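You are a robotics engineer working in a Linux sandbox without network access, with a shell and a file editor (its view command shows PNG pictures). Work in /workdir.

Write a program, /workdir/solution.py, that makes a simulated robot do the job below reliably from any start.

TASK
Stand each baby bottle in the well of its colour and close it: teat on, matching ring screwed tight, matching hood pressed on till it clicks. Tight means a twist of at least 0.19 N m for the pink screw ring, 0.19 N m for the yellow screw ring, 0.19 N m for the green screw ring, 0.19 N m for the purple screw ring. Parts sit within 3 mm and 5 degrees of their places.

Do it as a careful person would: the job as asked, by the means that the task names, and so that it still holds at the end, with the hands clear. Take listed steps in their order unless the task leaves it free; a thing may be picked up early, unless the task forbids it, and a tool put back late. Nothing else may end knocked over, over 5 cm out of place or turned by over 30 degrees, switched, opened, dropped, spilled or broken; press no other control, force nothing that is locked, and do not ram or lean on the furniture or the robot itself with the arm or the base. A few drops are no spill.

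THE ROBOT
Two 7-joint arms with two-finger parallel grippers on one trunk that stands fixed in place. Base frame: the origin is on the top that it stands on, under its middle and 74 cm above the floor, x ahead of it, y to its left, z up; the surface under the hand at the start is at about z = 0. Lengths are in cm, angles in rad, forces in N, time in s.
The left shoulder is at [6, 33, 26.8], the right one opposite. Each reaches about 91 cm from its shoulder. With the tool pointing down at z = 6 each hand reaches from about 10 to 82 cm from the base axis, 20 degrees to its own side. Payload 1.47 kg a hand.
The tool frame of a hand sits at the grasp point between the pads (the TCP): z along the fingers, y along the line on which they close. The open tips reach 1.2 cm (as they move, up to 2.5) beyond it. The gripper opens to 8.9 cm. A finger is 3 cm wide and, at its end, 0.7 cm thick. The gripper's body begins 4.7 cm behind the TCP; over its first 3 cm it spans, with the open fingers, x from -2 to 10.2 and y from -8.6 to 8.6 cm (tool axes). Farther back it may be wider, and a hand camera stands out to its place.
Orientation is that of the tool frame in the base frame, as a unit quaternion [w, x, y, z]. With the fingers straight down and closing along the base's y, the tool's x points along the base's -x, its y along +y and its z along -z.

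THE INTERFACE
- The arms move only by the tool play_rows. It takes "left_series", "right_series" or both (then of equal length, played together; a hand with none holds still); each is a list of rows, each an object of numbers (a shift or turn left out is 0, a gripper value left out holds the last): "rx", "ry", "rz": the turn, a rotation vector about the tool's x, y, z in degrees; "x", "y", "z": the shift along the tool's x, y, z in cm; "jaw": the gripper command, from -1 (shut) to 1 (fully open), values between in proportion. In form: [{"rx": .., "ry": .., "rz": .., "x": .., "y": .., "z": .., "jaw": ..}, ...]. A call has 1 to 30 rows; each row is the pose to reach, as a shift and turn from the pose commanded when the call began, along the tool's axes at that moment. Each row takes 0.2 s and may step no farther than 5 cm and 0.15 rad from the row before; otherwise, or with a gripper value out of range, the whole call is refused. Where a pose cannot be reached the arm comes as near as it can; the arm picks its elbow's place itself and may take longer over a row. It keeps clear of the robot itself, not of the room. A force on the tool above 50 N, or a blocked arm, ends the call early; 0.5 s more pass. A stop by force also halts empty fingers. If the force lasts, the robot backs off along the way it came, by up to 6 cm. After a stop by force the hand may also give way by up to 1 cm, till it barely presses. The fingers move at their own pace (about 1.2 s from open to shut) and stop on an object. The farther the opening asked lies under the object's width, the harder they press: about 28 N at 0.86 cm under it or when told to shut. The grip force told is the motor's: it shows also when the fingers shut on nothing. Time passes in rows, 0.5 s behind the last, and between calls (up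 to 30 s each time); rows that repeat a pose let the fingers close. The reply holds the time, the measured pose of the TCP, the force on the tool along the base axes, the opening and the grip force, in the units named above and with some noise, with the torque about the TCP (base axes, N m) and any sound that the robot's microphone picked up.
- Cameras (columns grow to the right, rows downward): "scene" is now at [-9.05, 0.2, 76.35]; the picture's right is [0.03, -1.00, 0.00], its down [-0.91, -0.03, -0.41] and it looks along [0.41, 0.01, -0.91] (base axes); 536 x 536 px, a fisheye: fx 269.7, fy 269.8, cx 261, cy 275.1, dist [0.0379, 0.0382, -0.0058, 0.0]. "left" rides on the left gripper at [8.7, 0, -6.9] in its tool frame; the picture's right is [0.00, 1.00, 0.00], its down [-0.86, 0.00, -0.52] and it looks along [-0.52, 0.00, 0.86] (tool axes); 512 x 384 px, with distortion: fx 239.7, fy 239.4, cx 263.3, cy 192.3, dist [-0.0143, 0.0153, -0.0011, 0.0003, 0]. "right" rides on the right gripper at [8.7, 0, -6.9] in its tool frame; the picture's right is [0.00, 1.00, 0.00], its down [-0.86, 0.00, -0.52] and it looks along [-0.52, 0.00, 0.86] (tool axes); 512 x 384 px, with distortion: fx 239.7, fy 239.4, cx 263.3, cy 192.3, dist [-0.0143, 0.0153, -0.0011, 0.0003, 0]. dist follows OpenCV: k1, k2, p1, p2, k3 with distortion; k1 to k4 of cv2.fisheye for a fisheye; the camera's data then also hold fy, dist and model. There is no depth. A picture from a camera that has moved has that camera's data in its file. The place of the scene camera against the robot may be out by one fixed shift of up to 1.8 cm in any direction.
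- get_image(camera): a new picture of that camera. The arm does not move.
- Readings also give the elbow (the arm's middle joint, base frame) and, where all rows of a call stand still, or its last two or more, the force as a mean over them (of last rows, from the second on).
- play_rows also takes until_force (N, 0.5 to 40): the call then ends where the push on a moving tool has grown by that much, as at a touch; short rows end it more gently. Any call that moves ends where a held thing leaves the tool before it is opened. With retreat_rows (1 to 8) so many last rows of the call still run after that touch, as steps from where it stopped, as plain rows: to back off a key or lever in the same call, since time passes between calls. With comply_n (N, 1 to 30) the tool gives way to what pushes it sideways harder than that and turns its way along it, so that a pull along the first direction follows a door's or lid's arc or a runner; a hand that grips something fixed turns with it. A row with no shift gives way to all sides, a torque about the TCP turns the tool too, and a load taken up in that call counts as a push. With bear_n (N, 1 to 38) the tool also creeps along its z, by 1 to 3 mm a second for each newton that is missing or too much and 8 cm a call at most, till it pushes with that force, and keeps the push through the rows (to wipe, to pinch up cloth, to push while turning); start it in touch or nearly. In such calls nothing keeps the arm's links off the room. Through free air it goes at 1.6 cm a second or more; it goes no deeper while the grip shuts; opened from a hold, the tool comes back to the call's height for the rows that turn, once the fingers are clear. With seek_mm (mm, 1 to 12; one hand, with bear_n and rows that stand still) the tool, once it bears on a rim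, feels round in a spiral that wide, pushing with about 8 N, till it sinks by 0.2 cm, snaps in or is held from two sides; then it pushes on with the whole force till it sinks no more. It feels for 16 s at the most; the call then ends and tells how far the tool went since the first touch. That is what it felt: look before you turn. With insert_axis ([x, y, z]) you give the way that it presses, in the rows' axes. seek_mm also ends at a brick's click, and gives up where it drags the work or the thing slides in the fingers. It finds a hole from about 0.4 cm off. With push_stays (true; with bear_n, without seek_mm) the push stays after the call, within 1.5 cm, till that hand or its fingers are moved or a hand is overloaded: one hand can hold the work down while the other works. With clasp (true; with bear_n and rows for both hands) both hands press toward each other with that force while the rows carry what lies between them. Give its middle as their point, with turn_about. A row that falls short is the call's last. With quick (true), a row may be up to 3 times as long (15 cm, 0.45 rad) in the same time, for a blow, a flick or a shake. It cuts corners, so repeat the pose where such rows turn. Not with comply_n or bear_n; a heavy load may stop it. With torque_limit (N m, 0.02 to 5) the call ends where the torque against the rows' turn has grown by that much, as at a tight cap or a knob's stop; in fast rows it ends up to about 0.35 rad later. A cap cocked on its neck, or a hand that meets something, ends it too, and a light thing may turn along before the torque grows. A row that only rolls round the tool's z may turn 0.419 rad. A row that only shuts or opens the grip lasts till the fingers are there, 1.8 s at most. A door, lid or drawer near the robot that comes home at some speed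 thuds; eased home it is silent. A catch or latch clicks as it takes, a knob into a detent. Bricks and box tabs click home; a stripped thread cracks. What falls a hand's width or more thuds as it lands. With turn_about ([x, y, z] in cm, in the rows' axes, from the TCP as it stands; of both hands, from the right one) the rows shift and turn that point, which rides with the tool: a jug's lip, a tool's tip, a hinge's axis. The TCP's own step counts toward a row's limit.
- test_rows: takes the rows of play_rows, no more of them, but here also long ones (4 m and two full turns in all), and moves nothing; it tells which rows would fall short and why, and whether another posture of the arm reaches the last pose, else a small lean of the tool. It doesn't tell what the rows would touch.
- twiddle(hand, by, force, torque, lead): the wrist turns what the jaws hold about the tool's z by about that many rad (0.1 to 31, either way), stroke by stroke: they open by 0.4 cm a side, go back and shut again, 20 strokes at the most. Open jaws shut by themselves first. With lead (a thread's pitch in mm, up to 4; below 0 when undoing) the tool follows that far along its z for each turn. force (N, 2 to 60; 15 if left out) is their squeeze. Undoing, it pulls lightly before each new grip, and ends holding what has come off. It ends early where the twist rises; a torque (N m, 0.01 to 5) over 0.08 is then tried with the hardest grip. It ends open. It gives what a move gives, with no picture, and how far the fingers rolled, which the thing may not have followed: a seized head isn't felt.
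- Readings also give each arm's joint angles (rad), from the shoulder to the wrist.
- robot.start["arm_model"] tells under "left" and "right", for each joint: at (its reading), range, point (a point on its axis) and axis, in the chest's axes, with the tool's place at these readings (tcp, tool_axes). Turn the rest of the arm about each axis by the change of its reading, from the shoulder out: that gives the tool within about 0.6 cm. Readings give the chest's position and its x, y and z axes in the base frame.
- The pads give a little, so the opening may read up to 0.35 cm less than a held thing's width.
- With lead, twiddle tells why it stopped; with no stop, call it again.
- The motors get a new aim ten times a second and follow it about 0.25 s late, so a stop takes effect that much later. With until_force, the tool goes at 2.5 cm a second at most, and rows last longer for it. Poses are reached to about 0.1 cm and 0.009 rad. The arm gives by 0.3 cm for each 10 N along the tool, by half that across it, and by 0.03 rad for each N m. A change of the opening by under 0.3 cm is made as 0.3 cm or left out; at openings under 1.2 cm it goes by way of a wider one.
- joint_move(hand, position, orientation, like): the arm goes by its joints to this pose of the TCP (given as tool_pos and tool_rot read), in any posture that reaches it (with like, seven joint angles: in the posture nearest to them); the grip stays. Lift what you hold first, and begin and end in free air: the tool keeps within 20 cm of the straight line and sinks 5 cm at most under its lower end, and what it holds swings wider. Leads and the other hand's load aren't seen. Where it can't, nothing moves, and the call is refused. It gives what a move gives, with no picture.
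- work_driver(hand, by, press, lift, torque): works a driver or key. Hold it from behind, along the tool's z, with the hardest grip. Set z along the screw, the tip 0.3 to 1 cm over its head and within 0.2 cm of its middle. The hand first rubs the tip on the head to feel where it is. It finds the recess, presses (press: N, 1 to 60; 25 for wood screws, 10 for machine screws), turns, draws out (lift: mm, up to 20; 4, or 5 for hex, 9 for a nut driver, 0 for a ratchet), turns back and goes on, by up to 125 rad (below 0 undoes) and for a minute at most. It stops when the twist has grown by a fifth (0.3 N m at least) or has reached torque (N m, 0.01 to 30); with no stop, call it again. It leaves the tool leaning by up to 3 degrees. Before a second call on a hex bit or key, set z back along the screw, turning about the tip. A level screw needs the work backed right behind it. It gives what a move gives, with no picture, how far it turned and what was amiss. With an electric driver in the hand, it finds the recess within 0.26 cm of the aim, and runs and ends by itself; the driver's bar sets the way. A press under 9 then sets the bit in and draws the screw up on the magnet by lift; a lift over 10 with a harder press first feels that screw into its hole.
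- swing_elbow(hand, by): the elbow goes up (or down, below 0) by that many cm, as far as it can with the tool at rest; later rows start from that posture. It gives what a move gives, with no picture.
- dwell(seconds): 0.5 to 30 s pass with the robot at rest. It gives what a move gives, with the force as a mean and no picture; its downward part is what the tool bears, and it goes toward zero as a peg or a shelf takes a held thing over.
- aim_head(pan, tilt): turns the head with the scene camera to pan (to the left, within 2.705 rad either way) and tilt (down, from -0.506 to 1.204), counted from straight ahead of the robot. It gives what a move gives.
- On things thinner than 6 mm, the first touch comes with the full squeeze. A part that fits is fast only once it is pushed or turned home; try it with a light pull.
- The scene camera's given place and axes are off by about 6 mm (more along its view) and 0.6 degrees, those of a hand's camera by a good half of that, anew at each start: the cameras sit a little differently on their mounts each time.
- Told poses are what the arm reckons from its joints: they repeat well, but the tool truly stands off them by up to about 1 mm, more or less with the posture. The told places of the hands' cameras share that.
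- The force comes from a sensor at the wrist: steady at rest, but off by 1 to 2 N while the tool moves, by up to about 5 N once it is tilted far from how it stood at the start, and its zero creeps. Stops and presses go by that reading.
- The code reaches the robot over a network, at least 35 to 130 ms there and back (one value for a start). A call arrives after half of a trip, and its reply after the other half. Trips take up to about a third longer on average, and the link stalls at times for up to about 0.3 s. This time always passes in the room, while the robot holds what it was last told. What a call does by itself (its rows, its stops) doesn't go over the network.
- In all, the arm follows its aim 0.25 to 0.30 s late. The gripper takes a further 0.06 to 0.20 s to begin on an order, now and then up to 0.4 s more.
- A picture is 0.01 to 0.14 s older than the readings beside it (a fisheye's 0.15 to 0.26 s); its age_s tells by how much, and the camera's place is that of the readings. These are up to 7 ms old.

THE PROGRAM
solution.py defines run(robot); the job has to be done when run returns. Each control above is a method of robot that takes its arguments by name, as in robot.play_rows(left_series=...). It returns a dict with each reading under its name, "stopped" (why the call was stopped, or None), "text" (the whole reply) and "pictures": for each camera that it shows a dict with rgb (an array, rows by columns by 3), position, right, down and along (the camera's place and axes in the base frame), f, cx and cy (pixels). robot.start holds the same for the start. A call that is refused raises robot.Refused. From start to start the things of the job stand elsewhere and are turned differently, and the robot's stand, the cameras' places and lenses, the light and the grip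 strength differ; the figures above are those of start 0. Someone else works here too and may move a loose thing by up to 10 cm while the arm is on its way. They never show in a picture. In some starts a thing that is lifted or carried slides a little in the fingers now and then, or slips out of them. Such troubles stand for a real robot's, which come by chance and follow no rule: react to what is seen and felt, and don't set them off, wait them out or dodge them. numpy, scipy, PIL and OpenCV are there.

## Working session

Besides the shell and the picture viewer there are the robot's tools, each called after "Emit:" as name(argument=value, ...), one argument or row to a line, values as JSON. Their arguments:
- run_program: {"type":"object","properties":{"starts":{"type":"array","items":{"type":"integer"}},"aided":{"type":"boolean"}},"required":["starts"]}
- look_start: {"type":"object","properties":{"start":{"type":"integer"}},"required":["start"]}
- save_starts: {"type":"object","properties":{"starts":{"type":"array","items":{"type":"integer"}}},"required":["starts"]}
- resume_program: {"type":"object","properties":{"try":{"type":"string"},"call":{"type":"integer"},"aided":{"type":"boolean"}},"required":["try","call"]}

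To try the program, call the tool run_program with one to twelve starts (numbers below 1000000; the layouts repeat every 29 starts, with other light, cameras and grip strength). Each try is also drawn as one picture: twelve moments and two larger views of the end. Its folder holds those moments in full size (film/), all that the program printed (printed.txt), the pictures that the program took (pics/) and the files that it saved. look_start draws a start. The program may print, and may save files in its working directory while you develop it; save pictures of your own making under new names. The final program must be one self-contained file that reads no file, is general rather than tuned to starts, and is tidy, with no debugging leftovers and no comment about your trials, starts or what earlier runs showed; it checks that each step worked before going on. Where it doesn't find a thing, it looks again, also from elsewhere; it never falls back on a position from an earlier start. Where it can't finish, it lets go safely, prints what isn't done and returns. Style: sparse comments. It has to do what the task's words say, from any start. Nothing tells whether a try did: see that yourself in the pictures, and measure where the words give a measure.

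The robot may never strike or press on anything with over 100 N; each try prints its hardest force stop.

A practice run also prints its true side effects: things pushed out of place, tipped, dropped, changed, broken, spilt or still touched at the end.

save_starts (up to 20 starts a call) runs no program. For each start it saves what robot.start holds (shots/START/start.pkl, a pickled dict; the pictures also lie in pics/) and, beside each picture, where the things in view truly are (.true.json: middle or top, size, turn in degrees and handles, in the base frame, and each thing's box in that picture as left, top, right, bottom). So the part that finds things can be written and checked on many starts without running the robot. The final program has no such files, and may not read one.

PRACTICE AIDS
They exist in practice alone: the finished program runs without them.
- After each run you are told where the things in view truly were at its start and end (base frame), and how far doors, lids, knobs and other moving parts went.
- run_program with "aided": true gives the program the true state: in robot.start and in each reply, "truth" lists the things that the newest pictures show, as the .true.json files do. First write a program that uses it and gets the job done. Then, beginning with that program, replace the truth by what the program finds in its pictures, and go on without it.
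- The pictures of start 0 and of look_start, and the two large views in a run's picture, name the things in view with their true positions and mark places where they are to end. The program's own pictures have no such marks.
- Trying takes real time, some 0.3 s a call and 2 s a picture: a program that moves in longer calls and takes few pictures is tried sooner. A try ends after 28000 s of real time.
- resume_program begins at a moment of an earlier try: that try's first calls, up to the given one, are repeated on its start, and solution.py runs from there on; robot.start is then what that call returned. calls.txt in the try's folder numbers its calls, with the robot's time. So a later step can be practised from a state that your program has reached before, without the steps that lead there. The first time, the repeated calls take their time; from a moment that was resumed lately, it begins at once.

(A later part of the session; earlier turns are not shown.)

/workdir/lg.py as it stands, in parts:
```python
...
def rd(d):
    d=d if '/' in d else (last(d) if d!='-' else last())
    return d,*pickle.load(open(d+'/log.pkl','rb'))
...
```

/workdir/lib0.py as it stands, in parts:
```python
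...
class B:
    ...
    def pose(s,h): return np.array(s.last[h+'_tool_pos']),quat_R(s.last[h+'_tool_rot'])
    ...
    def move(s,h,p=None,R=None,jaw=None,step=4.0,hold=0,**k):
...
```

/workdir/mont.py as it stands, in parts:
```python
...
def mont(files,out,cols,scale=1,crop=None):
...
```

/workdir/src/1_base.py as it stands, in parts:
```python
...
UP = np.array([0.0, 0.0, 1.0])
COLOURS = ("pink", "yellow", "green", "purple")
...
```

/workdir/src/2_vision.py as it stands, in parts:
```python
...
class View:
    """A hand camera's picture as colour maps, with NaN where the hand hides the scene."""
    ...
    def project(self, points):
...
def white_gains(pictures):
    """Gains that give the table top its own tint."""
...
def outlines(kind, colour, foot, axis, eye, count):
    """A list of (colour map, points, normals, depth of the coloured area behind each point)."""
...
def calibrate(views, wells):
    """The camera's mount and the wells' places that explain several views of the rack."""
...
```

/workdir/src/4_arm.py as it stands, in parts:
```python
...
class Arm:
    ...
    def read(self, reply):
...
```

```bash
cd /workdir; python3 lg.py runs/021_start0 238 300 teat | grep -v " test " | cut -c1-330 | sed 's/\["stopped in row[^]]*\]/STOP/' ; python3 - <<'E'
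import lg
d,first,L=lg.rd('runs/021_start0')
for i in (150,189,250,273):
    print(i,[(t['name'][:8],t['centre'],t['tilt']) for t in L[i][2].get('truth',[]) if 'bottle' in t['name'] and t['centre'][2]>6])
E
```

```text
238 play r n1 t348 [ 32.77 -10.82   3.54] yaw10 ln8 F[-0.2, 0.0, -0.9] Tz-0.01 w5.85/0.0   [18.7, -21.4, 2.2]/0/-134 [33.0, -10.7, 2.2]/0/-52 [34.3, 1.9, 3.5]/0/-117
239 play r n2 t350 [ 32.77 -10.82   3.56] yaw10 ln8 F[0.2, -0.1, -0.8] Tz-0.01 w2.68/7.7   [18.7, -21.4, 2.2]/0/-134 [33.0, -10.7, 2.2]/0/-52 [34.3, 1.9, 3.5]/0/-117
240 img right [24.7, 14.0, 13.0]/55/-148 [18.7, -21.4, 2.2]/0/-134 [33.0, -10.7, 2.2]/0/-52 [34.3, 1.9, 3.5]/0/-117
      [240] in hand teat quality 0.50 shift [-0.29  0.02 -0.28] axis [ 0.24 -0.   -0.  ] foot [ 32.37 -10.92   0.32]
      [241] carry at 18.46 goal cost 0.70
242 play r n9 t352 [25.07 -4.41 18.43] yaw30 ln8 F[0.3, 0.0, -0.9] Tz-0.02 w2.68/7.7   [24.7, 14.0, 13.0]/55/-148 [18.7, -21.4, 2.2]/0/-134 [25.2, -4.2, 17.0]/1/-32 [34.3, 1.9, 3.5]/0/-117
243 play r n1 t353 [25.06 -4.49 18.43] yaw30 ln8 F[0.1, 0.0, -0.8] Tz-0.01 w2.68/7.9   [24.7, 14.0, 13.0]/55/-148 [18.7, -21.4, 2.2]/0/-134 [25.2, -4.3, 17.0]/0/-32 [34.3, 1.9, 3.5]/0/-117
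244 play r n1 t354 [25.17 -4.48 18.53] yaw30 ln8 F[0.3, 0.1, -1.1] Tz-0.02 w2.68/7.6   [24.7, 14.0, 13.0]/55/-148 [18.7, -21.4, 2.2]/0/-134 [25.3, -4.3, 17.1]/0/-32 [34.3, 1.9, 3.5]/0/-117
245 play r n1 t355 [25.17 -4.52 18.41] yaw30 ln8 F[0.3, 0.3, -0.7] Tz-0.01 w2.68/7.9   [24.7, 14.0, 13.0]/55/-148 [18.7, -21.4, 2.2]/0/-134 [25.4, -4.3, 17.0]/1/-32 [34.3, 1.9, 3.5]/0/-117
246 img right [24.7, 14.0, 13.0]/55/-148 [18.7, -21.4, 2.2]/0/-134 [25.3, -4.3, 17.0]/1/-32 [34.3, 1.9, 3.5]/0/-117
      [246] in hand teat quality 0.63 shift [ 0.11 -0.07 -0.42] axis [ 0. -0. -0.] foot [25.15 -4.48 15.25]
247 play r n14 t358 [25.13 -4.37 15.68] yaw30 ln8 F[0.0, 0.1, 0.2] Tz-0.01 w2.68/8.4 {'until_force': 4} STOP [24.7, 14.0, 13.0]/55/-148 [18.7, -21.4, 2.2]/0/-134 [25.2, -4.3, 14.3]
      [247] put teat True error [0.02 0.1  0.22] [0.  0.1 0.2]
248 img right [24.7, 14.0, 13.0]/55/-148 [18.7, -21.4, 2.2]/0/-134 [25.2, -4.3, 14.3]/10/-33 [34.3, 1.9, 3.5]/0/-117
      [248] in hand teat quality 0.80 shift [ 0.05  0.01 -0.61] axis [ 0.06  0.   -0.01] foot [25.12 -4.4  12.71]
249 play r n2 t360 [25.12 -4.38 15.68] yaw30 ln8 F[0.2, 0.4, -1.0] Tz-0.01 w5.85/0.0   [24.7, 14.0, 13.0]/55/-148 [18.7, -21.4, 2.2]/0/-134 [24.3, -5.0, 13.4]/40/-42 [34.3, 1.9, 3.5]/0/-117
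250 play r n3 t361 [25.11 -4.46 23.99] yaw30 ln8 F[0.2, -0.1, -0.5] Tz-0.02 w5.85/0.0   [24.7, 14.0, 13.0]/55/-148 [18.7, -21.4, 2.2]/0/-134 [24.3, -5.0, 13.4]/40/-43 [34.3, 1.9, 3.5]/0/-117
251 img right [24.7, 14.0, 13.0]/55/-148 [18.7, -21.4, 2.2]/0/-134 [24.3, -5.0, 13.4]/40/-43 [34.3, 1.9, 3.5]/0/-117
      [251] ===== purple teat
252 play r n3 t363 [25.12 -4.43 33.94] yaw30 ln8 F[-0.4, 0.1, -0.8] Tz-0.01 w5.85/0.1   [24.7, 14.0, 13.0]/55/-148 [18.7, -21.4, 2.2]/0/-134 [24.3, -5.0, 13.4]/40/-43 [34.3, 1.9, 3.5]/0/-117
253 join r n0 t367 [-29.31 -65.55  44.03] yaw223 ln0 F[0.2, -0.2, -0.6] Tz-0.01 w5.85/0.0   
254 join l n0 t372 [ 25.5  -15.45  33.99] yaw-80 ln0 F[0.0, 0.0, -0.5] Tz-0.01 w7.15/0.1   [18.7, -21.4, 2.2]/0/-134 [24.3, -5.0, 13.4]/40/-43 [34.3, 1.9, 3.5]/0/-117
256 play l n4 t374 [ 18.56 -21.5   21.02] yaw-80 ln0 F[0.5, -0.2, 0.0] Tz-0.02 w5.77/0.1   [18.7, -21.4, 2.2]/0/-134 [24.3, -5.0, 13.4]/40/-43
      [256] pick teat left lean 0.00 fold 0 cost 1.19
257 img left [24.7, 14.0, 13.0]/55/-148 [18.7, -21.4, 2.2]/0/-134 [24.3, -5.0, 13.4]/40/-43 [34.3, 1.9, 3.5]/0/-117
      [257] locate teat 1.50 score 0.55 quality 1.00 [ 18.62 -21.19   0.  ]
258 play l n1 t375 [ 18.6  -21.24  21.03] yaw-80 ln0 F[0.3, -0.3, 0.4] Tz-0.01 w5.77/0.0   [18.7, -21.4, 2.2]/0/-134 [24.3, -5.0, 13.4]/40/-43
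259 play l n25 t381 [ 18.62 -21.18   8.76] yaw-80 ln0 F[0.9, 0.2, 0.1] Tz0.0 w5.77/0.0 {'until_force': 6}  [18.7, -21.4, 2.2]/0/-134 [24.3, -5.0, 13.4]/40/-43
260 img left [24.7, 14.0, 13.0]/55/-148 [18.7, -21.4, 2.2]/0/-134 [24.3, -5.0, 13.4]/40/-43 [34.3, 1.9, 3.5]/0/-117
      [260] locate teat 1.50 score 0.55 quality 1.00 [ 18.61 -21.07   0.  ]
261 play l n1 t382 [ 18.64 -21.09   8.79] yaw-80 ln0 F[0.4, -0.3, 0.3] Tz0.0 w5.77/0.0   [18.7, -21.4, 2.2]/0/-134 [24.3, -5.0, 13.4]/40/-43
262 play l n11 t385 [ 18.57 -21.07   3.35] yaw-80 ln0 F[0.6, 0.1, 0.4] Tz0.0 w5.77/0.1 {'until_force': 6}  [18.7, -21.4, 2.2]/0/-134 [24.3, -5.0, 13.4]/40/-43
263 img left [24.7, 14.0, 13.0]/55/-148 [18.7, -21.4, 2.2]/0/-134 [24.3, -5.0, 13.4]/40/-43 [34.3, 1.9, 3.5]/0/-117
      [263] locate teat 1.50 score 0.55 quality 1.00 [ 18.58 -20.95   0.  ]
264 play l n1 t386 [ 18.58 -20.99   3.35] yaw-80 ln0 F[0.3, -0.5, 0.0] Tz-0.01 w5.77/0.0   [18.7, -21.4, 2.2]/0/-134 [24.3, -5.0, 13.4]/40/-43
265 play l n2 t387 [ 18.59 -20.98   3.36] yaw-80 ln0 F[0.5, -0.2, 0.7] Tz-0.01 w2.73/7.3   [18.7, -21.4, 2.2]/0/-134 [24.3, -5.0, 13.4]/40/-43
266 img left [24.7, 14.0, 13.0]/55/-148 [18.7, -21.4, 2.2]/0/-134 [24.3, -5.0, 13.4]/40/-43 [34.3, 1.9, 3.5]/0/-117
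      [266] in hand teat quality 0.88 shift [ 0.17  0.03 -0.04] axis [-0.1  0.   0. ] foot [ 18.58 -21.12   0.04]
      [267] carry at 18.26 goal cost 0.16
268 play l n9 t390 [ 25.07 -13.04  18.26] yaw-70 ln0 F[1.0, -0.2, 0.3] Tz-0.01 w2.73/6.8   [25.2, -13.4, 17.0]/0/-123 [24.3, -5.0, 13.4]/40/-43 [34.3, 1.9, 3.5]/0/-117
269 img left [24.7, 14.0, 13.0]/55/-148 [25.2, -13.4, 17.0]/0/-123 [24.3, -5.0, 13.4]/40/-43 [34.3, 1.9, 3.5]/0/-117
      [269] in hand teat quality 0.70 shift [ 0.08  0.   -0.09] axis [-0.03  0.    0.  ] foot [ 25.06 -13.07  14.99]
270 play l n14 t393 [ 25.1  -13.11  15.45] yaw-70 ln0 F[0.5, -0.3, 1.6] Tz-0.01 w2.73/7.3 {'until_force': 4} STOP [25.2, -13.3, 14.2]/11/-123 [24.3, -5.0, 13.4]/40/-43 [34.3, 1.9, 
      [270] put teat True error [ 0.02 -0.05  0.19] [ 0.5 -0.3  1.6]
271 img left [24.7, 14.0, 13.0]/55/-148 [25.2, -13.3, 14.2]/11/-123 [24.3, -5.0, 13.4]/40/-43 [34.3, 1.9, 3.5]/0/-117
      [271] in hand teat quality 0.92 shift [ 0.32  0.12 -0.39] axis [-0.11  0.    0.01] foot [ 25.07 -13.41  12.48]
272 play l n2 t395 [ 25.11 -13.11  15.45] yaw-70 ln0 F[0.5, -0.3, 0.4] Tz-0.01 w5.85/0.0   [24.8, -12.4, 13.6]/40/-126 [24.3, -5.0, 13.4]/40/-43 [34.3, 1.9, 3.5]/0/-117
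273 play l n3 t396 [ 25.08 -13.09  24.03] yaw-70 ln0 F[0.7, 0.1, 0.5] Tz-0.01 w5.85/0.1   [24.8, -12.4, 13.6]/42/-127 [24.3, -5.0, 13.4]/40/-43 [34.3, 1.9, 3.5]/0/-117
274 img left [24.7, 14.0, 13.0]/55/-148 [24.8, -12.4, 13.6]/42/-127 [24.3, -5.0, 13.4]/40/-43 [34.3, 1.9, 3.5]/0/-117
      [274] ===== pink ring
275 play l n3 t398 [ 24.99 -13.09  33.92] yaw-70 ln0 F[0.6, 0.1, -0.1] Tz-0.01 w5.85/0.0   [24.8, -12.4, 13.6]/42/-127 [24.3, -5.0, 13.4]/40/-43 [34.3, 1.9, 3.5]/0/-117
276 join l n0 t402 [ 9.44 80.85 44.05] yaw86 ln0 F[0.8, -0.1, 0.4] Tz-0.02 w5.85/0.0   
277 join r n0 t406 [ 35.45 -20.43  33.98] yaw-0 ln0 F[0.1, 0.2, -0.6] Tz-0.01 w5.85/0.1   [24.8, -12.4, 13.6]/42/-127 [24.3, -5.0, 13.4]/40/-43 [34.3, 1.9, 3.5]/0/-117
279 play r n4 t408 [ 35.57 -20.54  20.99] yaw0 ln0 F[0.1, 0.3, -0.3] Tz0.0 w7.05/0.0   [24.8, -12.4, 13.6]/42/-127 [24.3, -5.0, 13.4]/40/-43 [34.3, 1.9, 3.5]/0/-117
      [279] pick pink ring right lean 0.00 fold 0 cost 0.07
280 img right [24.7, 14.0, 13.0]/55/-148 [24.8, -12.4, 13.6]/42/-127 [24.3, -5.0, 13.4]/40/-43 [34.3, 1.9, 3.5]/0/-117
      [280] locate pink ring 1.50 score 0.55 quality 1.00 [ 35.32 -20.64   0.  ]
281 play r n1 t408 [ 35.36 -20.64  21.  ] yaw-0 ln0 F[0.5, 0.0, -0.3] Tz-0.01 w7.05/0.1   [24.8, -12.4, 13.6]/42/-127 [24.3, -5.0, 13.4]/40/-43 [34.3, 1.9, 3.5]/0/-117
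282 play r n30 t415 [ 35.37 -20.67   6.03] yaw-0 ln0 F[0.2, 0.1, -0.3] Tz-0.01 w7.05/0.0 {'until_force': 6}  [24.8, -12.4, 13.6]/42/-127 [24.3, -5.0, 13.4]/40/-43 [34.3, 1.9, 3.5]/0/-117
283 img right [24.7, 14.0, 13.0]/55/-148 [24.8, -12.4, 13.6]/42/-127 [24.3, -5.0, 13.4]/40/-43 [34.3, 1.9, 3.5]/0/-117
      [283] locate pink ring 1.50 score 0.55 quality 1.00 [ 35.26 -20.63   0.  ]
284 play r n1 t416 [ 35.29 -20.66   6.04] yaw0 ln0 F[0.2, 0.0, -0.2] Tz-0.01 w7.05/0.1   [24.8, -12.4, 13.6]/42/-127 [24.3, -5.0, 13.4]/40/-43 [34.3, 1.9, 3.5]/0/-117
285 play r n1 t417 [ 35.28 -20.67   6.03] yaw-0 ln0 F[0.1, 0.3, -0.3] Tz0.0 w7.05/0.1   [24.8, -12.4, 13.6]/42/-127 [24.3, -5.0, 13.4]/40/-43 [34.3, 1.9, 3.5]/0/-117
286 play r n8 t419 [ 35.27 -20.63   2.5 ] yaw-0 ln0 F[-0.1, 0.0, -0.6] Tz-0.01 w7.05/0.1 {'until_force': 6}  [24.8, -12.4, 13.6]/42/-127 [24.3, -5.0, 13.4]/40/-43 [34.3, 1.9, 3.5]/0/-117
287 img right [24.7, 14.0, 13.0]/55/-148 [24.8, -12.4, 13.6]/42/-127 [24.3, -5.0, 13.4]/40/-43 [34.3, 1.9, 3.5]/0/-117
      [287] locate pink ring 1.50 score 0.55 quality 1.00 [ 35.19 -20.61   0.  ]
288 play r n1 t420 [ 35.15 -20.62   2.52] yaw-0 ln0 F[-0.2, -0.1, -0.5] Tz-0.01 w7.05/0.1   [24.8, -12.4, 13.6]/42/-127 [24.3, -5.0, 13.4]/40/-43 [34.3, 1.9, 3.5]/0/-117
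289 play r n2 t422 [ 35.19 -20.58   2.51] yaw-0 ln0 F[-0.1, 0.1, 0.0] Tz-0.01 w5.43/27.6   [24.8, -12.4, 13.6]/42/-127 [24.3, -5.0, 13.4]/40/-43 [34.3, 1.9, 3.5]/0/-117
290 img right [24.7, 14.0, 13.0]/55/-148 [24.8, -12.4, 13.6]/42/-127 [24.3, -5.0, 13.4]/40/-43 [34.3, 1.9, 3.5]/0/-117
      [290] in hand pink ring quality 1.00 shift [ 0.12 -0.03 -0.06] axis [-0.02 -0.    0.  ] foot [ 35.31 -20.58   0.06]
      [291] carry at 20.01 goal cost 0.15
292 play r n18 t426 [24.84 12.93 19.91] yaw40 ln0 F[0.4, -0.4, -0.8] Tz-0.01 w5.43/27.3   [24.7, 14.0, 13.0]/55/-148 [24.3, -5.0, 13.4]/40/-43 [34.3, 1.9, 3.5]/0/-117
293 play r n1 t427 [25.04 12.83 20.04] yaw40 ln0 F[0.0, 0.3, -0.5] Tz-0.02 w5.43/27.3   [24.7, 14.0, 13.0]/55/-148 [24.3, -5.0, 13.4]/40/-43 [34.3, 1.9, 3.5]/0/-117
294 play r n1 t428 [24.95 12.83 20.03] yaw40 ln0 F[0.3, -0.2, -0.4] Tz-0.01 w5.43/26.9   [24.7, 14.0, 13.0]/55/-148 [24.3, -5.0, 13.4]/40/-43 [34.3, 1.9, 3.5]/0/-117
295 img right [24.7, 14.0, 13.0]/55/-148 [24.8, -12.4, 13.6]/42/-127 [24.3, -5.0, 13.4]/40/-43 [34.3, 1.9, 3.5]/0/-117
      [295] in hand pink ring quality 1.00 shift [ 0.   -0.05  0.01] axis [ 0.02 -0.    0.  ] foot [24.93 12.84 17.51]
296 play r n23 t431 [24.94 12.9  17.05] yaw40 ln0 F[0.1, 0.3, 0.5] Tz-0.01 w5.43/27.3 {'until_force': 4} STOP [24.6, 13.9, 13.0]/56/-148 [24.3, -5.0, 13.4]/40/-43 [34.3, 1.9, 3.5]/
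      [296] put pink ring True error [-0.03  0.03  2.74] [0.1 0.3 0.5]
297 img right [24.6, 13.9, 13.0]/56/-148 [24.8, -12.4, 13.6]/42/-127 [24.3, -5.0, 13.4]/40/-43 [34.3, 1.9, 3.5]/0/-117
      [297] in hand pink ring quality 1.00 shift [-0.03 -0.01  0.06] axis [ 0.05 -0.    0.  ] foot [24.92 12.86 14.48]
298 play r n2 t433 [24.93 12.89 17.05] yaw40 ln0 F[0.1, 0.1, -0.4] Tz-0.01 w7.05/0.0   [24.7, 14.0, 13.0]/57/-148 [24.3, -5.0, 13.4]/40/-43 [34.3, 1.9, 3.5]/0/-117
299 play r n3 t434 [24.93 12.86 23.94] yaw40 ln0 F[-0.5, -0.2, -0.8] Tz-0.02 w7.05/0.1   [24.7, 14.0, 13.0]/57/-148 [24.3, -5.0, 13.4]/40/-43 [34.3, 1.9, 3.5]/0/-117
300 img right [24.7, 14.0, 13.0]/57/-148 [24.8, -12.4, 13.6]/42/-127 [24.3, -5.0, 13.4]/40/-43 [34.3, 1.9, 3.5]/0/-117
150 [('pink bab', [25.1, 13.0, 6.6], 0), ('yellow b', [23.8, 3.5, 7.5], 19), ('green ba', [25.0, -4.5, 6.6], 0), ('purple b', [25.0, -13.2, 6.6], 0)]
189 [('pink bab', [25.2, 13.0, 6.6], 1), ('bottle t', [25.1, 12.8, 14.2], 12), ('yellow b', [23.8, 3.5, 7.5], 19), ('green ba', [25.0, -4.5, 6.6], 0), ('purple b', [25.0, -13.2, 6.6], 0)]
250 [('pink bab', [25.1, 13.1, 6.6], 0), ('bottle t', [24.7, 14.0, 13.0], 55), ('yellow b', [23.9, 3.5, 7.5], 19), ('green ba', [25.0, -4.5, 6.6], 0), ('bottle t', [24.3, -5.0, 13.4], 40), ('purple b', [25.0, -13.2, 6.6], 0)]
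273 [('pink bab', [25.1, 13.1, 6.6], 0), ('bottle t', [24.7, 14.0, 13.0], 55), ('yellow b', [23.9, 3.5, 7.5], 19), ('bottle t', [24.8, -12.4, 13.6], 42), ('green ba', [25.0, -4.5, 6.6], 0), ('bottle t', [24.3, -5.0, 13.4], 40), ('purple b', [25.0, -13.2, 6.6], 0)]
```

```bash
cd /workdir; cat t7.py; cat mont.py; ls runs/021_start0/pics | head -100 | tr '\n' ' '; python3 - <<'E'
import lg
d,first,L=lg.rd('runs/021_start0')
print([i+1 for i,(n,a,r) in enumerate(L) if n=='get_image'])
print(set(t['name'] for n,a,r in L for t in r.get('truth',[])))
for t in L[146][2]['truth']:
    if 'rack' in t['name']: print(t)
E
```

```text
import numpy as np,cv2,json,time,pickle,glob
exec(open('src/1_base.py').read()+open('src/2_vision.py').read())
np.set_printoptions(precision=2,suppress=True,linewidth=200)
def loadpic(f):
    d=json.load(open(f+'.json')); d['rgb']=cv2.imread(f+'.png')[...,::-1].copy(); return d
def tool_of(d):
    C=np.array([d['right'],d['down'],d['along']]); u,_,v=np.linalg.svd(C); C=u@v
    M=np.array([[0,1,0],[-.857,0,-.515],[-.515,0,.857]]); R=C.T@M
    return np.array(d['position'])-R@[8.7,0,-6.9],R
def colourise(v):
    pal=dict(pink=(255,80,160),yellow=(120,120,0),green=(0,255,0),purple=(150,0,255),amber=(135,100,0),table=(0,0,90),pale=(200,200,200))
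    return np.clip(sum(np.nan_to_num(v.maps[k])[...,None]*np.array(c) for k,c in pal.items()),0,255).astype(np.uint8)
def draw(im,v,kind,colour,foot,axis,col=(0,255,255)):
    for n,p,nn,d in outlines(kind,colour,np.array(foot)[None],axis,v.eye,64):
        for u in v.project(p[0]):
            if np.isfinite(u).all() and abs(u).max()<2000: cv2.circle(im,(int(round(u[0])),int(round(u[1]))),0,col,-1)
if __name__=='__main__':
    P='runs/016_start0/pics/'; names='006_right 009_right 013_right 016_left 020_left 024_left'.split()
    pics=[loadpic(P+n) for n in names]; g=white_gains(pics); print(g)
    t=time.time(); V=[View(p,tool_of(p),8.9,g,np.zeros(7)) for p in pics]; print(time.time()-t)
    from mont import mont
    mont([colourise(v)[...,::-1].copy() for v in V],'v/m1.png',3)
    G=grid(np.array([33,0,0.]),(36,85),.5)
    for c in COLOURS:
        t=time.time(); print(c,'well',[(round(e,2),f) for e,f,a in search(V,'well',c,G+[0,0,4],count=2)],time.time()-t)
        for k in('bottle','ring','hood'):
            t=time.time(); print(c,k,[(round(e,2),f) for e,f,a in search(V,k,c,G,count=3)],time.time()-t)
    print([(round(e,2),f) for e,f,a in search(V,'teat',None,G,count=7)],time.time()-t)
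import cv2,sys,numpy as np
def mont(files,out,cols,scale=1,crop=None):
    ims=[]
    for f in files:
        im=cv2.imread(f) if isinstance(f,str) else f
        if crop: im=im[crop[1]:crop[3],crop[0]:crop[2]]
        im=cv2.resize(im,None,fx=scale,fy=scale,interpolation=cv2.INTER_CUBIC if scale>1 else cv2.INTER_AREA)
        if isinstance(f,str): cv2.putText(im,f[-28:],(3,12),0,0.4,(0,255,255),1)
        ims.append(im)
    h=max(i.shape[0] for i in ims);w=max(i.shape[1] for i in ims)
    rows=(len(ims)+cols-1)//cols
    M=np.zeros((rows*h,cols*w,3),np.uint8)
    for k,i in enumerate(ims): M[k//cols*h:k//cols*h+i.shape[0],k%cols*w:k%cols*w+i.shape[1]]=i
    cv2.imwrite(out,M)
if __name__=='__main__':
    mont(sys.argv[4:],sys.argv[1],int(sys.argv[2]),float(sys.argv[3]))
000_left.json 000_left.png 000_right.json 000_right.png 000_scene.json 000_scene.png 006_left.json 006_left.png 009_left.json 009_left.png 011_left.json 011_left.png 015_right.json 015_right.png 017_right.json 017_right.png 019_right.json 019_right.png 024_right.json 024_right.png 028_right.json 028_right.png 031_right.json 031_right.png 035_right.json 035_right.png 043_left.json 043_left.png 046_left.json 046_left.png 050_left.json 050_left.png 053_left.json 053_left.png 061_right.json 061_right.png 067_right.json 067_right.png 073_right.json 073_right.png 075_right.json 075_right.png 079_right.json 079_right.png 081_right.json 081_right.png 085_right.json 085_right.png 092_left.json 092_left.png 095_left.json 095_left.png 100_left.json 100_left.png 106_left.json 106_left.png 113_left.json 113_left.png 115_left.json 115_left.png 118_left.json 118_left.png 125_left.json 125_left.png 131_left.json 131_left.png 136_left.json 136_left.png 139_left.json 139_left.png 143_left.json 143_left.png 146_left.json 146_left.png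 149_left.json 149_left.png 154_left.json 154_left.png 158_left.json 158_left.png 160_left.json 160_left.png 162_left.json 162_left.png 167_left.json 167_left.png 169_left.json 169_left.png 172_left.json 172_left.png 197_right.json 197_right.png 202_right.json 202_right.png 207_right.json 207_right.png 212_right.json 212_right.png 218_right.json 218_right.png [5, 7, 9, 12, 14, 16, 20, 23, 26, 29, 35, 38, 41, 44, 50, 55, 60, 62, 65, 67, 70, 76, 78, 83, 88, 94, 96, 99, 105, 110, 114, 117, 121, 123, 126, 131, 134, 136, 138, 142, 144, 147, 169, 174, 178, 183, 189, 191, 194, 200, 203, 206, 214, 220, 222, 225, 230, 234, 236, 240, 246, 248, 251, 257, 260, 263, 266, 269, 271, 274, 280, 283, 287, 290, 295, 297, 300, 315, 323, 331, 341, 350, 357, 360, 362, 366, 371, 373, 376, 391, 399, 409, 418, 428, 434, 435, 437]
{'bottle teat', 'pink screw ring', 'green screw ring', 'pink baby bottle', 'yellow screw ring', 'yellow baby bottle', 'pink bottle hood', 'green bottle hood', 'green baby bottle', 'purple screw ring', 'purple bottle hood', 'purple baby bottle', 'yellow bottle hood'}
```

```bash
cd /workdir; cat > ds.py <<'E'
import numpy as np,cv2,json,glob,re,pickle,lg
np.set_printoptions(precision=2,suppress=True,linewidth=220)
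def debug(*a): pass
def load(run):
    d,first,L=lg.rd(run)
    files=sorted((f for f in glob.glob(d+'/pics/*.png') if not f.split('/')[-1].startswith('000')),key=lambda f:int(f.split('/')[-1].split('_')[0]))
    last=first; out={}; k=0
    for i,(n,a,r) in enumerate(L,1):
        if n=='get_image':
            if k>=len(files): break
            side=a['camera']; p=dict(r['pictures'][side]); p['file']=files[k]; k+=1
            assert side in p['file'],(i,p['file'])
            e=dict(i=i,side=side,pic=p,truth=r.get('truth',[]))
            if side!='scene': e.update(tool=(np.array(last[side+'_tool_pos']),lg.Rq(last[side+'_tool_rot'])),width=last[side+'_grip_width'])
            out[i]=e
        elif 'left_tool_pos' in r: last=r
    return d,first,L,out
def rgb(e):
    if 'rgb' not in e['pic']: e['pic']['rgb']=cv2.imread(e['pic']['file'])[...,::-1].copy()
    return e['pic']
E
grep calibration runs/021_start0/notes.txt; python3 - <<'E'
import ds,cv2
from mont import mont
d,f,L,P=ds.load('runs/021_start0')
ims=[]
for i in (263,266,269,271,274,246):
    im=cv2.imread(P[i]['pic']['file'])[120:360,140:380]; ims.append(cv2.convertScaleAbs(im,alpha=1.5))
mont(ims,'v/a.png',3,2.2)
E
```

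```text
[29] calibration 14 sightings, error 0.20 [ 0.07  0.36  0.18  0.01 -0.01 -0.    0.   24.96 -0.21 -1.57]
[44] calibration 14 sightings, error 0.25 [ 0.    0.5   0.33 -0.    0.    0.    0.   24.97  0.03 -1.56]
```

View /workdir/v/a.png

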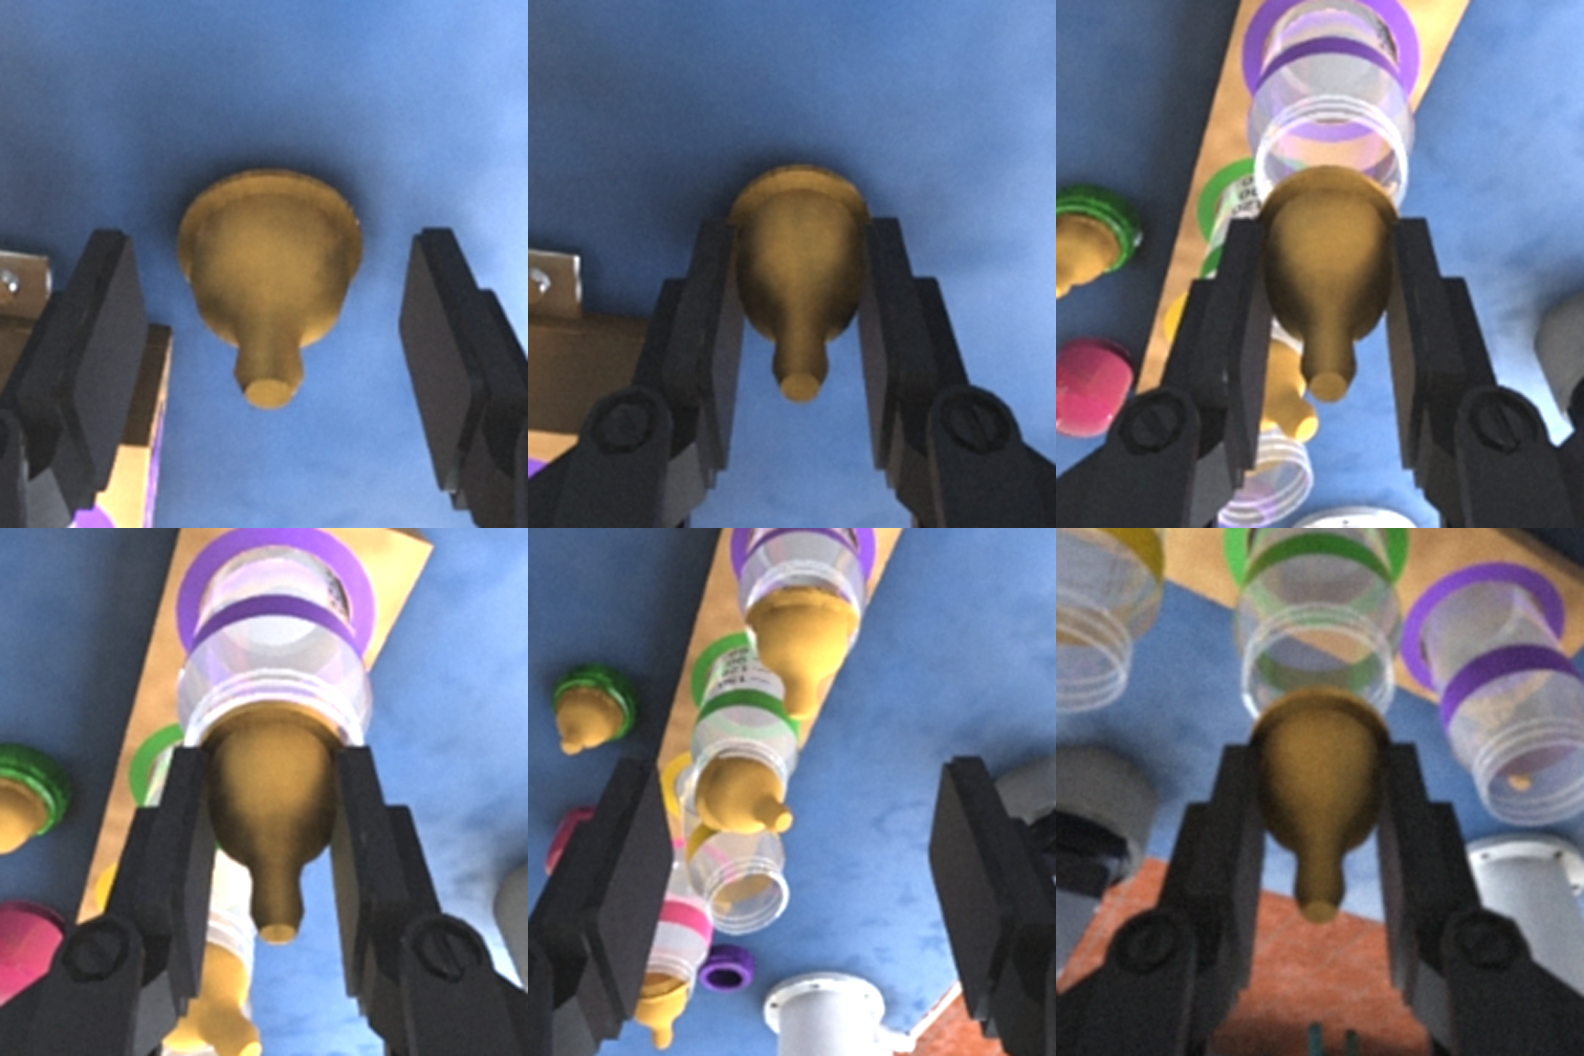

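```bash
cd /workdir; sed -n 245,256p runs/021_start0/calls.txt | cut -c1-200; python3 - <<'E'
import ds
d,f,L,P=ds.load('runs/021_start0')
print(P[269]['pic']['file'],P[266]['pic']['file'])
E
cat lib0.py | head -80
```

```text
245 354.8 s play_rows
246 354.9 s get_image
247 358.0 s play_rows
248 358.1 s get_image
249 359.7 s play_rows
250 361.0 s play_rows
251 361.1 s get_image
252 362.9 s play_rows
253 367.3 s joint_move
254 372.4 s joint_move
255 372.4 s test_rows
256 374.0 s play_rows
runs/021_start0/pics/304_left.png runs/021_start0/pics/301_left.png
import numpy as np, cv2, pickle, json
from scipy.spatial.transform import Rotation as Rot

def quat_R(q): return Rot.from_quat([q[1],q[2],q[3],q[0]]).as_matrix()
def R_quat(R):
    q=Rot.from_matrix(R).as_quat(); return [float(q[3]),float(q[0]),float(q[1]),float(q[2])]
def down(yaw,pitch=0):
    # yaw: direction of the tool's x (camera side), degrees; pitch>0 turns the fingers away from the camera side
    a=np.radians(yaw); x=np.array([np.cos(a),np.sin(a),0]); z=np.array([0,0,-1.]); R=np.c_[x,np.cross(z,x),z]
    return R@Rot.from_rotvec([0,-np.radians(pitch),0]).as_matrix()
class B:
    def __init__(s,robot):
        s.r=robot; s.last=dict(robot.start); s.cmd={}; s.n=0
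        for h in('left','right'): s.sync(h)
    def sync(s,h): s.cmd[h]=(np.array(s.last[h+'_tool_pos']),quat_R(s.last[h+'_tool_rot']))
    def pose(s,h): return np.array(s.last[h+'_tool_pos']),quat_R(s.last[h+'_tool_rot'])
    def call(s,name,**k):
        r=getattr(s.r,name)(**k); s.last.update(r); s.rep=r; return r
    def move(s,h,p=None,R=None,jaw=None,step=4.0,hold=0,**k):
        p0,R0=s.cmd[h]; p=p0 if p is None else np.array(p,float); R=R0 if R is None else R
        rv=Rot.from_matrix(R0.T@R).as_rotvec(); d=R0.T@(p-p0)
        n=max(1,int(np.ceil(max(np.linalg.norm(d)/step,np.linalg.norm(rv)/0.14))))
        rows=[]
        for i in list(range(1,n+1))+[n]*hold:
            a=d*i/n; b=np.degrees(rv)*i/n
            row=dict(x=a[0],y=a[1],z=a[2],rx=b[0],ry=b[1],rz=b[2]); row={u:float(v) for u,v in row.items()}
            if jaw is not None: row['jaw']=float(jaw)
            rows.append(row)
        r=s.call('play_rows',**{h+'_series':rows},**k)
        if r['stopped'] or k: s.sync(h)
        else: s.cmd[h]=(p,R)
        return r
    def jm(s,h,p,R,**k):
        r=s.call('joint_move',hand=h,position=[float(v) for v in p],orientation=R_quat(R),**k); s.cmd[h]=(np.array(p,float),R); return r
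    def img(s,c):
        r=s.call('get_image',camera=c); return r['pictures'][c]
    def show(s,h,tag=''):
        l=s.last; print(tag,'t',l['time_s'],'p',l[h+'_tool_pos'],'q',l[h+'_tool_rot'],'F',l[h+'_ft_force'],'T',l[h+'_torque'],'w',l[h+'_grip_width'],l[h+'_grip_force'],'J',l[h+'_joint angles'],'stop',l['stopped'])
    def extra(s):
        print('   >>',[x for x in s.rep['text'].split('\n') if not x.startswith(('left_','right_','chest','head','time_s'))])
    def truth(s,name):
        return [(t['centre'],t['yaw'],t['tilt']) for t in s.rep.get('truth',[]) if name in t['name']]
def J(w): return w/8.9*2-1
class Arm:
    def __init__(s,m,chest):
        s.at=np.array(m['at']); s.lim=np.array(m['range']); s.pt=np.array(m['point'])+chest; a=np.array(m['axis']); s.ax=a/np.linalg.norm(a,axis=1)[:,None]
        s.tcp=np.array(m['tcp'])+chest; u,_,v=np.linalg.svd(np.array(m['tool_axes']).T); s.R=u@v
    def fk(s,q):
        Rs=Rot.from_rotvec(s.ax*(np.asarray(q)-s.at)[:,None]).as_matrix(); R=np.eye(3); t=np.zeros(3); P=[];A=[]
        for i in range(7):
            P.append(R@s.pt[i]+t); A.append(R@s.ax[i]); t=t+R@(s.pt[i]-Rs[i]@s.pt[i]); R=R@Rs[i]
        return R@s.tcp+t,R@s.R,np.array(P),np.array(A)
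    def ik(s,p,R,q0=None,it=100):
        if q0 is None:
            h=np.arctan2(p[1]-s.pt[0][1],p[0]-s.pt[0][0]); sg=s.ax[0][2]; y=np.arctan2(R[1,0],R[0,0])
            q0=np.array([sg*h,0,0,1.2,0,1.2,0]); 
            if sg<0 or True:
                best=None
                for q7 in np.linspace(-3,3,13):
                    for q4 in (1.,2.):
                        q0[6]=q7; q0[3]=q4; e=Rot.from_matrix(s.fk(q0)[1].T@R).magnitude()
                        if best is None or e<best[0]: best=(e,q0.copy())
                q0=best[1]
        q=np.array(q0,float)
        for _ in range(it):
            x,Rx,P,A=s.fk(q); e=np.r_[(p-x)/30,Rot.from_matrix(R@Rx.T).as_rotvec()]
            Jm=np.r_[np.cross(A,x-P).T/30,A.T]; Jp=Jm.T@np.linalg.inv(Jm@Jm.T+1e-4*np.eye(6))
            n=np.zeros(7); n[2]=-0.3*q[2]
            d=Jp@e+(np.eye(7)-Jp@Jm)@n; d*=min(1,0.3/(np.abs(d).max()+1e-9)); q=np.clip(q+d,s.lim[:,0]+.03,s.lim[:,1]-.03)
        return q,np.linalg.norm(e)
def go(b,h,p,R):
    a=Arm(b.r.start['arm_model'][h],np.array(b.r.start['chest position'])); q,e=a.ik(np.array(p,float),R)
    assert e<0.01,(q,e)
    b.jm(h,p,R,like=[float(v) for v in q]); print('   like',q.round(2),b.last[h+'_joint angles'])
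def sh(b,h,tag):
    l=b.last; print(tag,'t',l['time_s'],'p',l[h+'_tool_pos'],'F',l[h+'_ft_force'],'T',l[h+'_torque'],'w',l[h+'_grip_width'],l[h+'_grip_force'],'J',l[h+'_joint angles']); b.extra()
def tw(b,W,rad=3):
    print('      ',[(t['name'].split()[-1],t['centre'],t['yaw'],t['tilt']) for t in b.rep.get('truth',[]) if np.hypot(t['centre'][0]-W[0],t['centre'][1]-W[1])<rad])
def sh(b,h,tag):
    l=b.last; R=quat_R(l[h+'_tool_rot']); print(tag,'t',l['time_s'],'p',l[h+'_tool_pos'],'yaw %.1f'%np.degrees(np.arctan2(R[1,0],R[0,0])),'F',l[h+'_ft_force'],'T',l[h+'_torque'],'w',l[h+'_grip_width'],l[h+'_grip_force'],'q7',l[h+'_joint angles'][6],[x[:230] for x in b.rep['text'].split('\n') if not x.startswith(('left','right','chest','head','time_s','taken'))])
```

```bash
cd /workdir; cp solution.py solution_dev021.py; cat lib0.py > solution.py; cat >> solution.py <<'E'
np.set_printoptions(precision=2,suppress=True)
def run(robot):
    b=B(robot); h='left'; p,R=b.pose(h)
    def T(): 
        t={x['name'].split()[-1]:x for x in b.rep['truth'] if np.hypot(x['centre'][0]-25,x['centre'][1]+13.2)<2}
        return t['teat']['centre'],t['teat']['tilt'],t['bottle']['centre'],t['bottle']['tilt']
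    c=np.array([25.07-0.2,-13.04+0.2,16.3])
    for dx,dy in [(0,0),(0,.1),(0,.2),(0,.3),(0,.4),(0,-.1),(0,-.2),(0,-.3),(0,-.4),(0,0),(-.1,0),(-.2,0),(-.3,0),(0,0),(.1,0),(.2,0),(.3,0)]:
        q=c+R@[dx,dy,0]
        b.move(h,q,R,hold=1); e0=(b.pose(h)[0]-c)@R; t0=T()
        r=b.move(h,q-[0,0,1.15],R,step=0.15,until_force=2.5); e=(b.pose(h)[0]-c)@R
        print((dx,dy),e0[:2],t0[:2],'|',e,bool(r['stopped']),np.array(r['left_ft_force'])@R,*T())
        b.move(h,q,R)
E
```

```text
(no output)
```

Emit:
resume_program(
  try="021_start0",
  call=268,
  aided=true,
)

```text
start 0: the program ran to its end; ended at 464 s after 51 calls; force stops 0; side effects: mamila teat1 is still touched; picture: runs/022_start0/film.png
truly, at the start (base frame, cm): pink baby bottle middle [52.7, -27.6, 5.8], turned 43.0 degrees; bottle teat middle [21.4, 38.7, 2.2], turned -135.0 degrees; yellow baby bottle middle [32.6, 26.2, 5.8], turned -28.0 degrees; bottle teat middle [18.7, -21.4, 2.2], turned -134.0 degrees; green baby bottle middle [9.5, -11.4, 5.8], turned 1.0 degrees; bottle teat middle [33.0, -10.7, 2.2], turned -52.0 degrees; purple baby bottle middle [41.8, 19.4, 5.8], turned 0.0 degrees; bottle teat middle [8.3, 18.9, 2.2], turned 135.0 degrees; pink screw ring middle [35.6, -20.5, 0.9], turned 109.0 degrees; pink bottle hood middle [32.7, 14.9, 2.3], turned -77.0 degrees; yellow screw ring middle [30.2, -42.7, 0.9], turned 113.0 degrees; yellow bottle hood middle [42.4, 6.7, 2.3], turned -77.0 degrees; green screw ring middle [34.3, 2.3, 0.9], turned -90.0 degrees; green bottle hood middle [42.3, -48.3, 2.3], turned 76.0 degrees; purple screw ring middle [17.9, 28.8, 0.9], turned 16.0 degrees; purple bottle hood middle [43.0, -3.4, 2.3], turned -75.0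 degrees
truly, at the end (base frame, cm): pink baby bottle middle [25.1, 13.1, 6.6], turned 102.0 degrees; bottle teat middle [24.7, 14.0, 13.0], turned -148.0 degrees; yellow baby bottle middle [23.9, 3.5, 7.5], turned -62.0 degrees; bottle teat middle [25.0, -13.3, 15.1], turned -122.0 degrees; green baby bottle middle [25.0, -4.5, 6.6], turned 21.0 degrees; bottle teat middle [24.3, -5.0, 13.4], turned -43.0 degrees; purple baby bottle middle [25.0, -13.1, 6.6], turned -49.0 degrees; bottle teat middle [34.3, 1.9, 3.5], turned -117.0 degrees; pink screw ring middle [35.6, -20.5, 0.9], turned 109.0 degrees; pink bottle hood middle [32.7, 14.9, 2.3], turned -77.0 degrees; yellow screw ring middle [30.2, -42.7, 0.9], turned 113.0 degrees; yellow bottle hood middle [42.4, 6.7, 2.3], turned -77.0 degrees; green screw ring middle [34.4, 1.9, 0.9], turned -92.0 degrees; green bottle hood middle [42.3, -48.3, 2.3], turned 76.0 degrees; purple screw ring middle [17.9, 28.8, 0.9], turned 16.0 degrees; purple bottle hood middle [43.0, -3.4, 2.3], turned -75.0 degrees
(0, 0) [0.04 0.06] ([25.0, -13.3, 15.0], 0) | [0.08 0.04 1.02] True [ 0.7  -0.17 -0.9 ] [25.0, -13.3, 14.1] 0 [25.0, -13.2, 6.6] 0
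(0, 0.1) [-0.04  0.02] ([25.0, -13.2, 15.0], 0) | [-0.02  0.08  1.04] True [ 0.25 -0.97 -1.  ] [24.9, -13.2, 14.1] 0 [25.0, -13.2, 6.6] 0
(0, 0.2) [0.02 0.25] ([24.8, -13.3, 15.1], 0) | [0.02 0.18 1.04] True [ 0.2  -0.56 -1.1 ] [24.8, -13.3, 14.1] 0 [25.0, -13.2, 6.6] 0
(0, 0.3) [-0.1   0.33] ([24.7, -13.2, 15.1], 0) | [-0.04  0.3   1.05] False [-0.05 -0.75 -3.2 ] [24.7, -13.3, 14.0] 0 [25.0, -13.2, 6.6] 0
(0, 0.4) [-0.03  0.44] ([24.5, -13.4, 15.0], 0) | [0.04 0.46 0.74] True [-0.11 -0.57 -0.8 ] [24.6, -13.4, 14.4] 0 [25.0, -13.2, 6.6] 1
(0, -0.1) [-0.01 -0.13] ([25.1, -13.2, 15.1], 1) | [-0.02 -0.13  1.05] True [ 0.71 -0.48 -1.2 ] [25.1, -13.2, 14.0] 0 [25.0, -13.2, 6.6] 0
(0, -0.2) [-0.03 -0.21] ([25.2, -13.1, 15.1], 0) | [-0.03 -0.21  1.02] False [ 0.52 -0.55 -1.3 ] [25.2, -13.1, 14.1] 0 [25.0, -13.2, 6.6] 0
(0, -0.3) [ 0.03 -0.26] ([25.2, -13.1, 15.0], 0) | [ 0.06 -0.33  1.02] True [-0.3  -0.64 -1.2 ] [25.3, -13.1, 14.1] 0 [25.0, -13.2, 6.6] 0
(0, -0.4) [-0.04 -0.37] ([25.3, -13.0, 15.0], 0) | [-0.01 -0.37  1.03] True [-0.02 -0.53 -1.3 ] [25.3, -13.1, 14.1] 0 [25.0, -13.2, 6.6] 0
(0, 0) [-0.05 -0.06] ([25.0, -13.2, 15.0], 0) | [-0.03 -0.04  1.03] True [ 0.2  -0.56 -0.8 ] [25.0, -13.2, 14.1] 0 [25.0, -13.2, 6.6] 0
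(-0.1, 0) [-0.09  0.05] ([24.9, -13.1, 15.1], 0) | [-0.06  0.05  1.03] True [-0.24 -0.51 -0.8 ] [24.9, -13.1, 14.1] 0 [25.0, -13.2, 6.6] 0
(-0.2, 0) [-0.22 -0.06] ([25.0, -13.0, 15.1], 0) | [-0.25 -0.05  1.05] False [ 0.89 -0.41 -2.2 ] [24.9, -13.0, 14.0] 0 [25.0, -13.1, 6.6] 0
(-0.3, 0) [-0.36  0.05] ([24.8, -12.9, 14.9], 1) | [-0.27  0.05  1.01] True [ 1.  -0.7 -0.6] [24.8, -13.0, 14.1] 0 [25.0, -13.1, 6.6] 1
(0, 0) [-0.02 -0.05] ([25.0, -13.2, 15.0], 0) | [-0.01 -0.07  1.03] False [-0.3  -0.63 -2.7 ] [25.0, -13.2, 14.1] 0 [25.0, -13.1, 6.6] 0
(0.1, 0) [ 0.09 -0.02] ([25.0, -13.3, 15.0], 0) | [0.09 0.08 1.05] True [-0.15 -0.48 -0.6 ] [25.0, -13.3, 14.1] 0 [25.0, -13.2, 6.6] 0
(0.2, 0) [ 0.16 -0.07] ([25.1, -13.3, 15.1], 0) | [ 0.22 -0.06  0.87] True [ 0.2  -0.24 -0.9 ] [25.0, -13.3, 14.2] 9 [25.0, -13.2, 6.6] 1
(0.3, 0) [ 0.27 -0.02] ([25.0, -13.3, 15.1], 9) | [0.32 0.02 0.8 ] True [-0.02 -0.53 -1.4 ] [25.0, -13.4, 14.3] 9 [25.0, -13.2, 6.6] 0
```

```bash
cd /workdir; cat > vt.py <<'E'
from ds import *
exec(open('src/1_base.py').read()+open('src/2_vision.py').read())
from mont import mont
def views_of(run):
    d,first,L,P=load(run)
    gains={}
    for s in('left','right'):
        p=dict(first['pictures'][s]); p['rgb']=cv2.imread(f'{d}/pics/000_{s}.png')[...,::-1].copy(); gains[s]=white_gains([p])
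    return d,first,L,P,gains
def mk(e,gains,mount):
    return View(rgb(e),e['tool'],e['width'],gains[e['side']],mount)
def kind_of(t):
    w=t['name'].split()
    return w[-1],(None if w[-1]=='teat' else w[0])
def foot_of(t): return np.array([*t['centre'][:2],t['foot_top_z'][0]])
def zoom(v,centre,items,half=70,k=4,gain=1.4):
    c=np.int32(v.project(np.array(centre))); x0,y0=np.clip(c-half,0,[512-2*half,384-2*half])
    im=cv2.resize(cv2.convertScaleAbs(v.picture['rgb'][y0:y0+2*half,x0:x0+2*half,::-1],alpha=gain),None,fx=k,fy=k,interpolation=cv2.INTER_CUBIC)
    for pts,col in items:
        for u in v.project(pts):
            if np.isfinite(u).all(): cv2.circle(im,tuple(int(round(a)) for a in (u-[x0,y0]+.5)*k-.5),1,col,-1)
    return im
E
python3 - <<'E'
from vt import *
d,first,L,P,g=views_of('runs/021_start0')
wells={c:np.array([25,13.05-8.7*i,4.]) for i,c in enumerate(COLOURS)}
M={}
for s,ids in (('right',(20,23,26,29)),('left',(35,38,41,44))):
    M[s],W=calibrate([mk(P[i],g,np.zeros(7)) for i in ids],wells); print(s,np.round(M[s]*[1,1,1,57.3,57.3,57.3,100],2),W)
pickle.dump(M,open('m21.pkl','wb'))
ims=[]
for i,nm,h in ((287,'pink screw',80),(283,'pink screw',80),(263,'teat',80),(20,'well',40),(26,'well',40),(60,'pink baby',120)):
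    e=P[i]; v=mk(e,g,M[e['side']])
    if nm=='well': k,c,f='well','yellow',wells['yellow']-[0,.2,0]
    else:
        t=min((t for t in e['truth'] if nm in t['name']),key=lambda t:np.linalg.norm(t['centre'][:2]-e['tool'][0][:2])); k,c=kind_of(t); f=foot_of(t)
    ims.append(zoom(v,f+[0,0,7*(k=='bottle')],[(o[1][0],(0,255,255)) for o in outlines(k,c,f[None],UP,v.eye,64)],h,250/h))
mont(ims,'v/a.png',3)
E
```

```text
right [ 0.07  0.36  0.18  0.39 -0.47 -0.24  0.09] {'pink': array([24.98, 12.84,  4.  ]), 'yellow': array([24.97,  4.14,  4.  ]), 'green': array([24.96, -4.56,  4.  ]), 'purple': array([ 24.95, -13.26,   4.  ])}
left [ 0.    0.5   0.33 -0.16  0.05  0.03  0.02] {'pink': array([24.89, 13.08,  4.  ]), 'yellow': array([24.95,  4.38,  4.  ]), 'green': array([25.  , -4.32,  4.  ]), 'purple': array([ 25.06, -13.01,   4.  ])}
```

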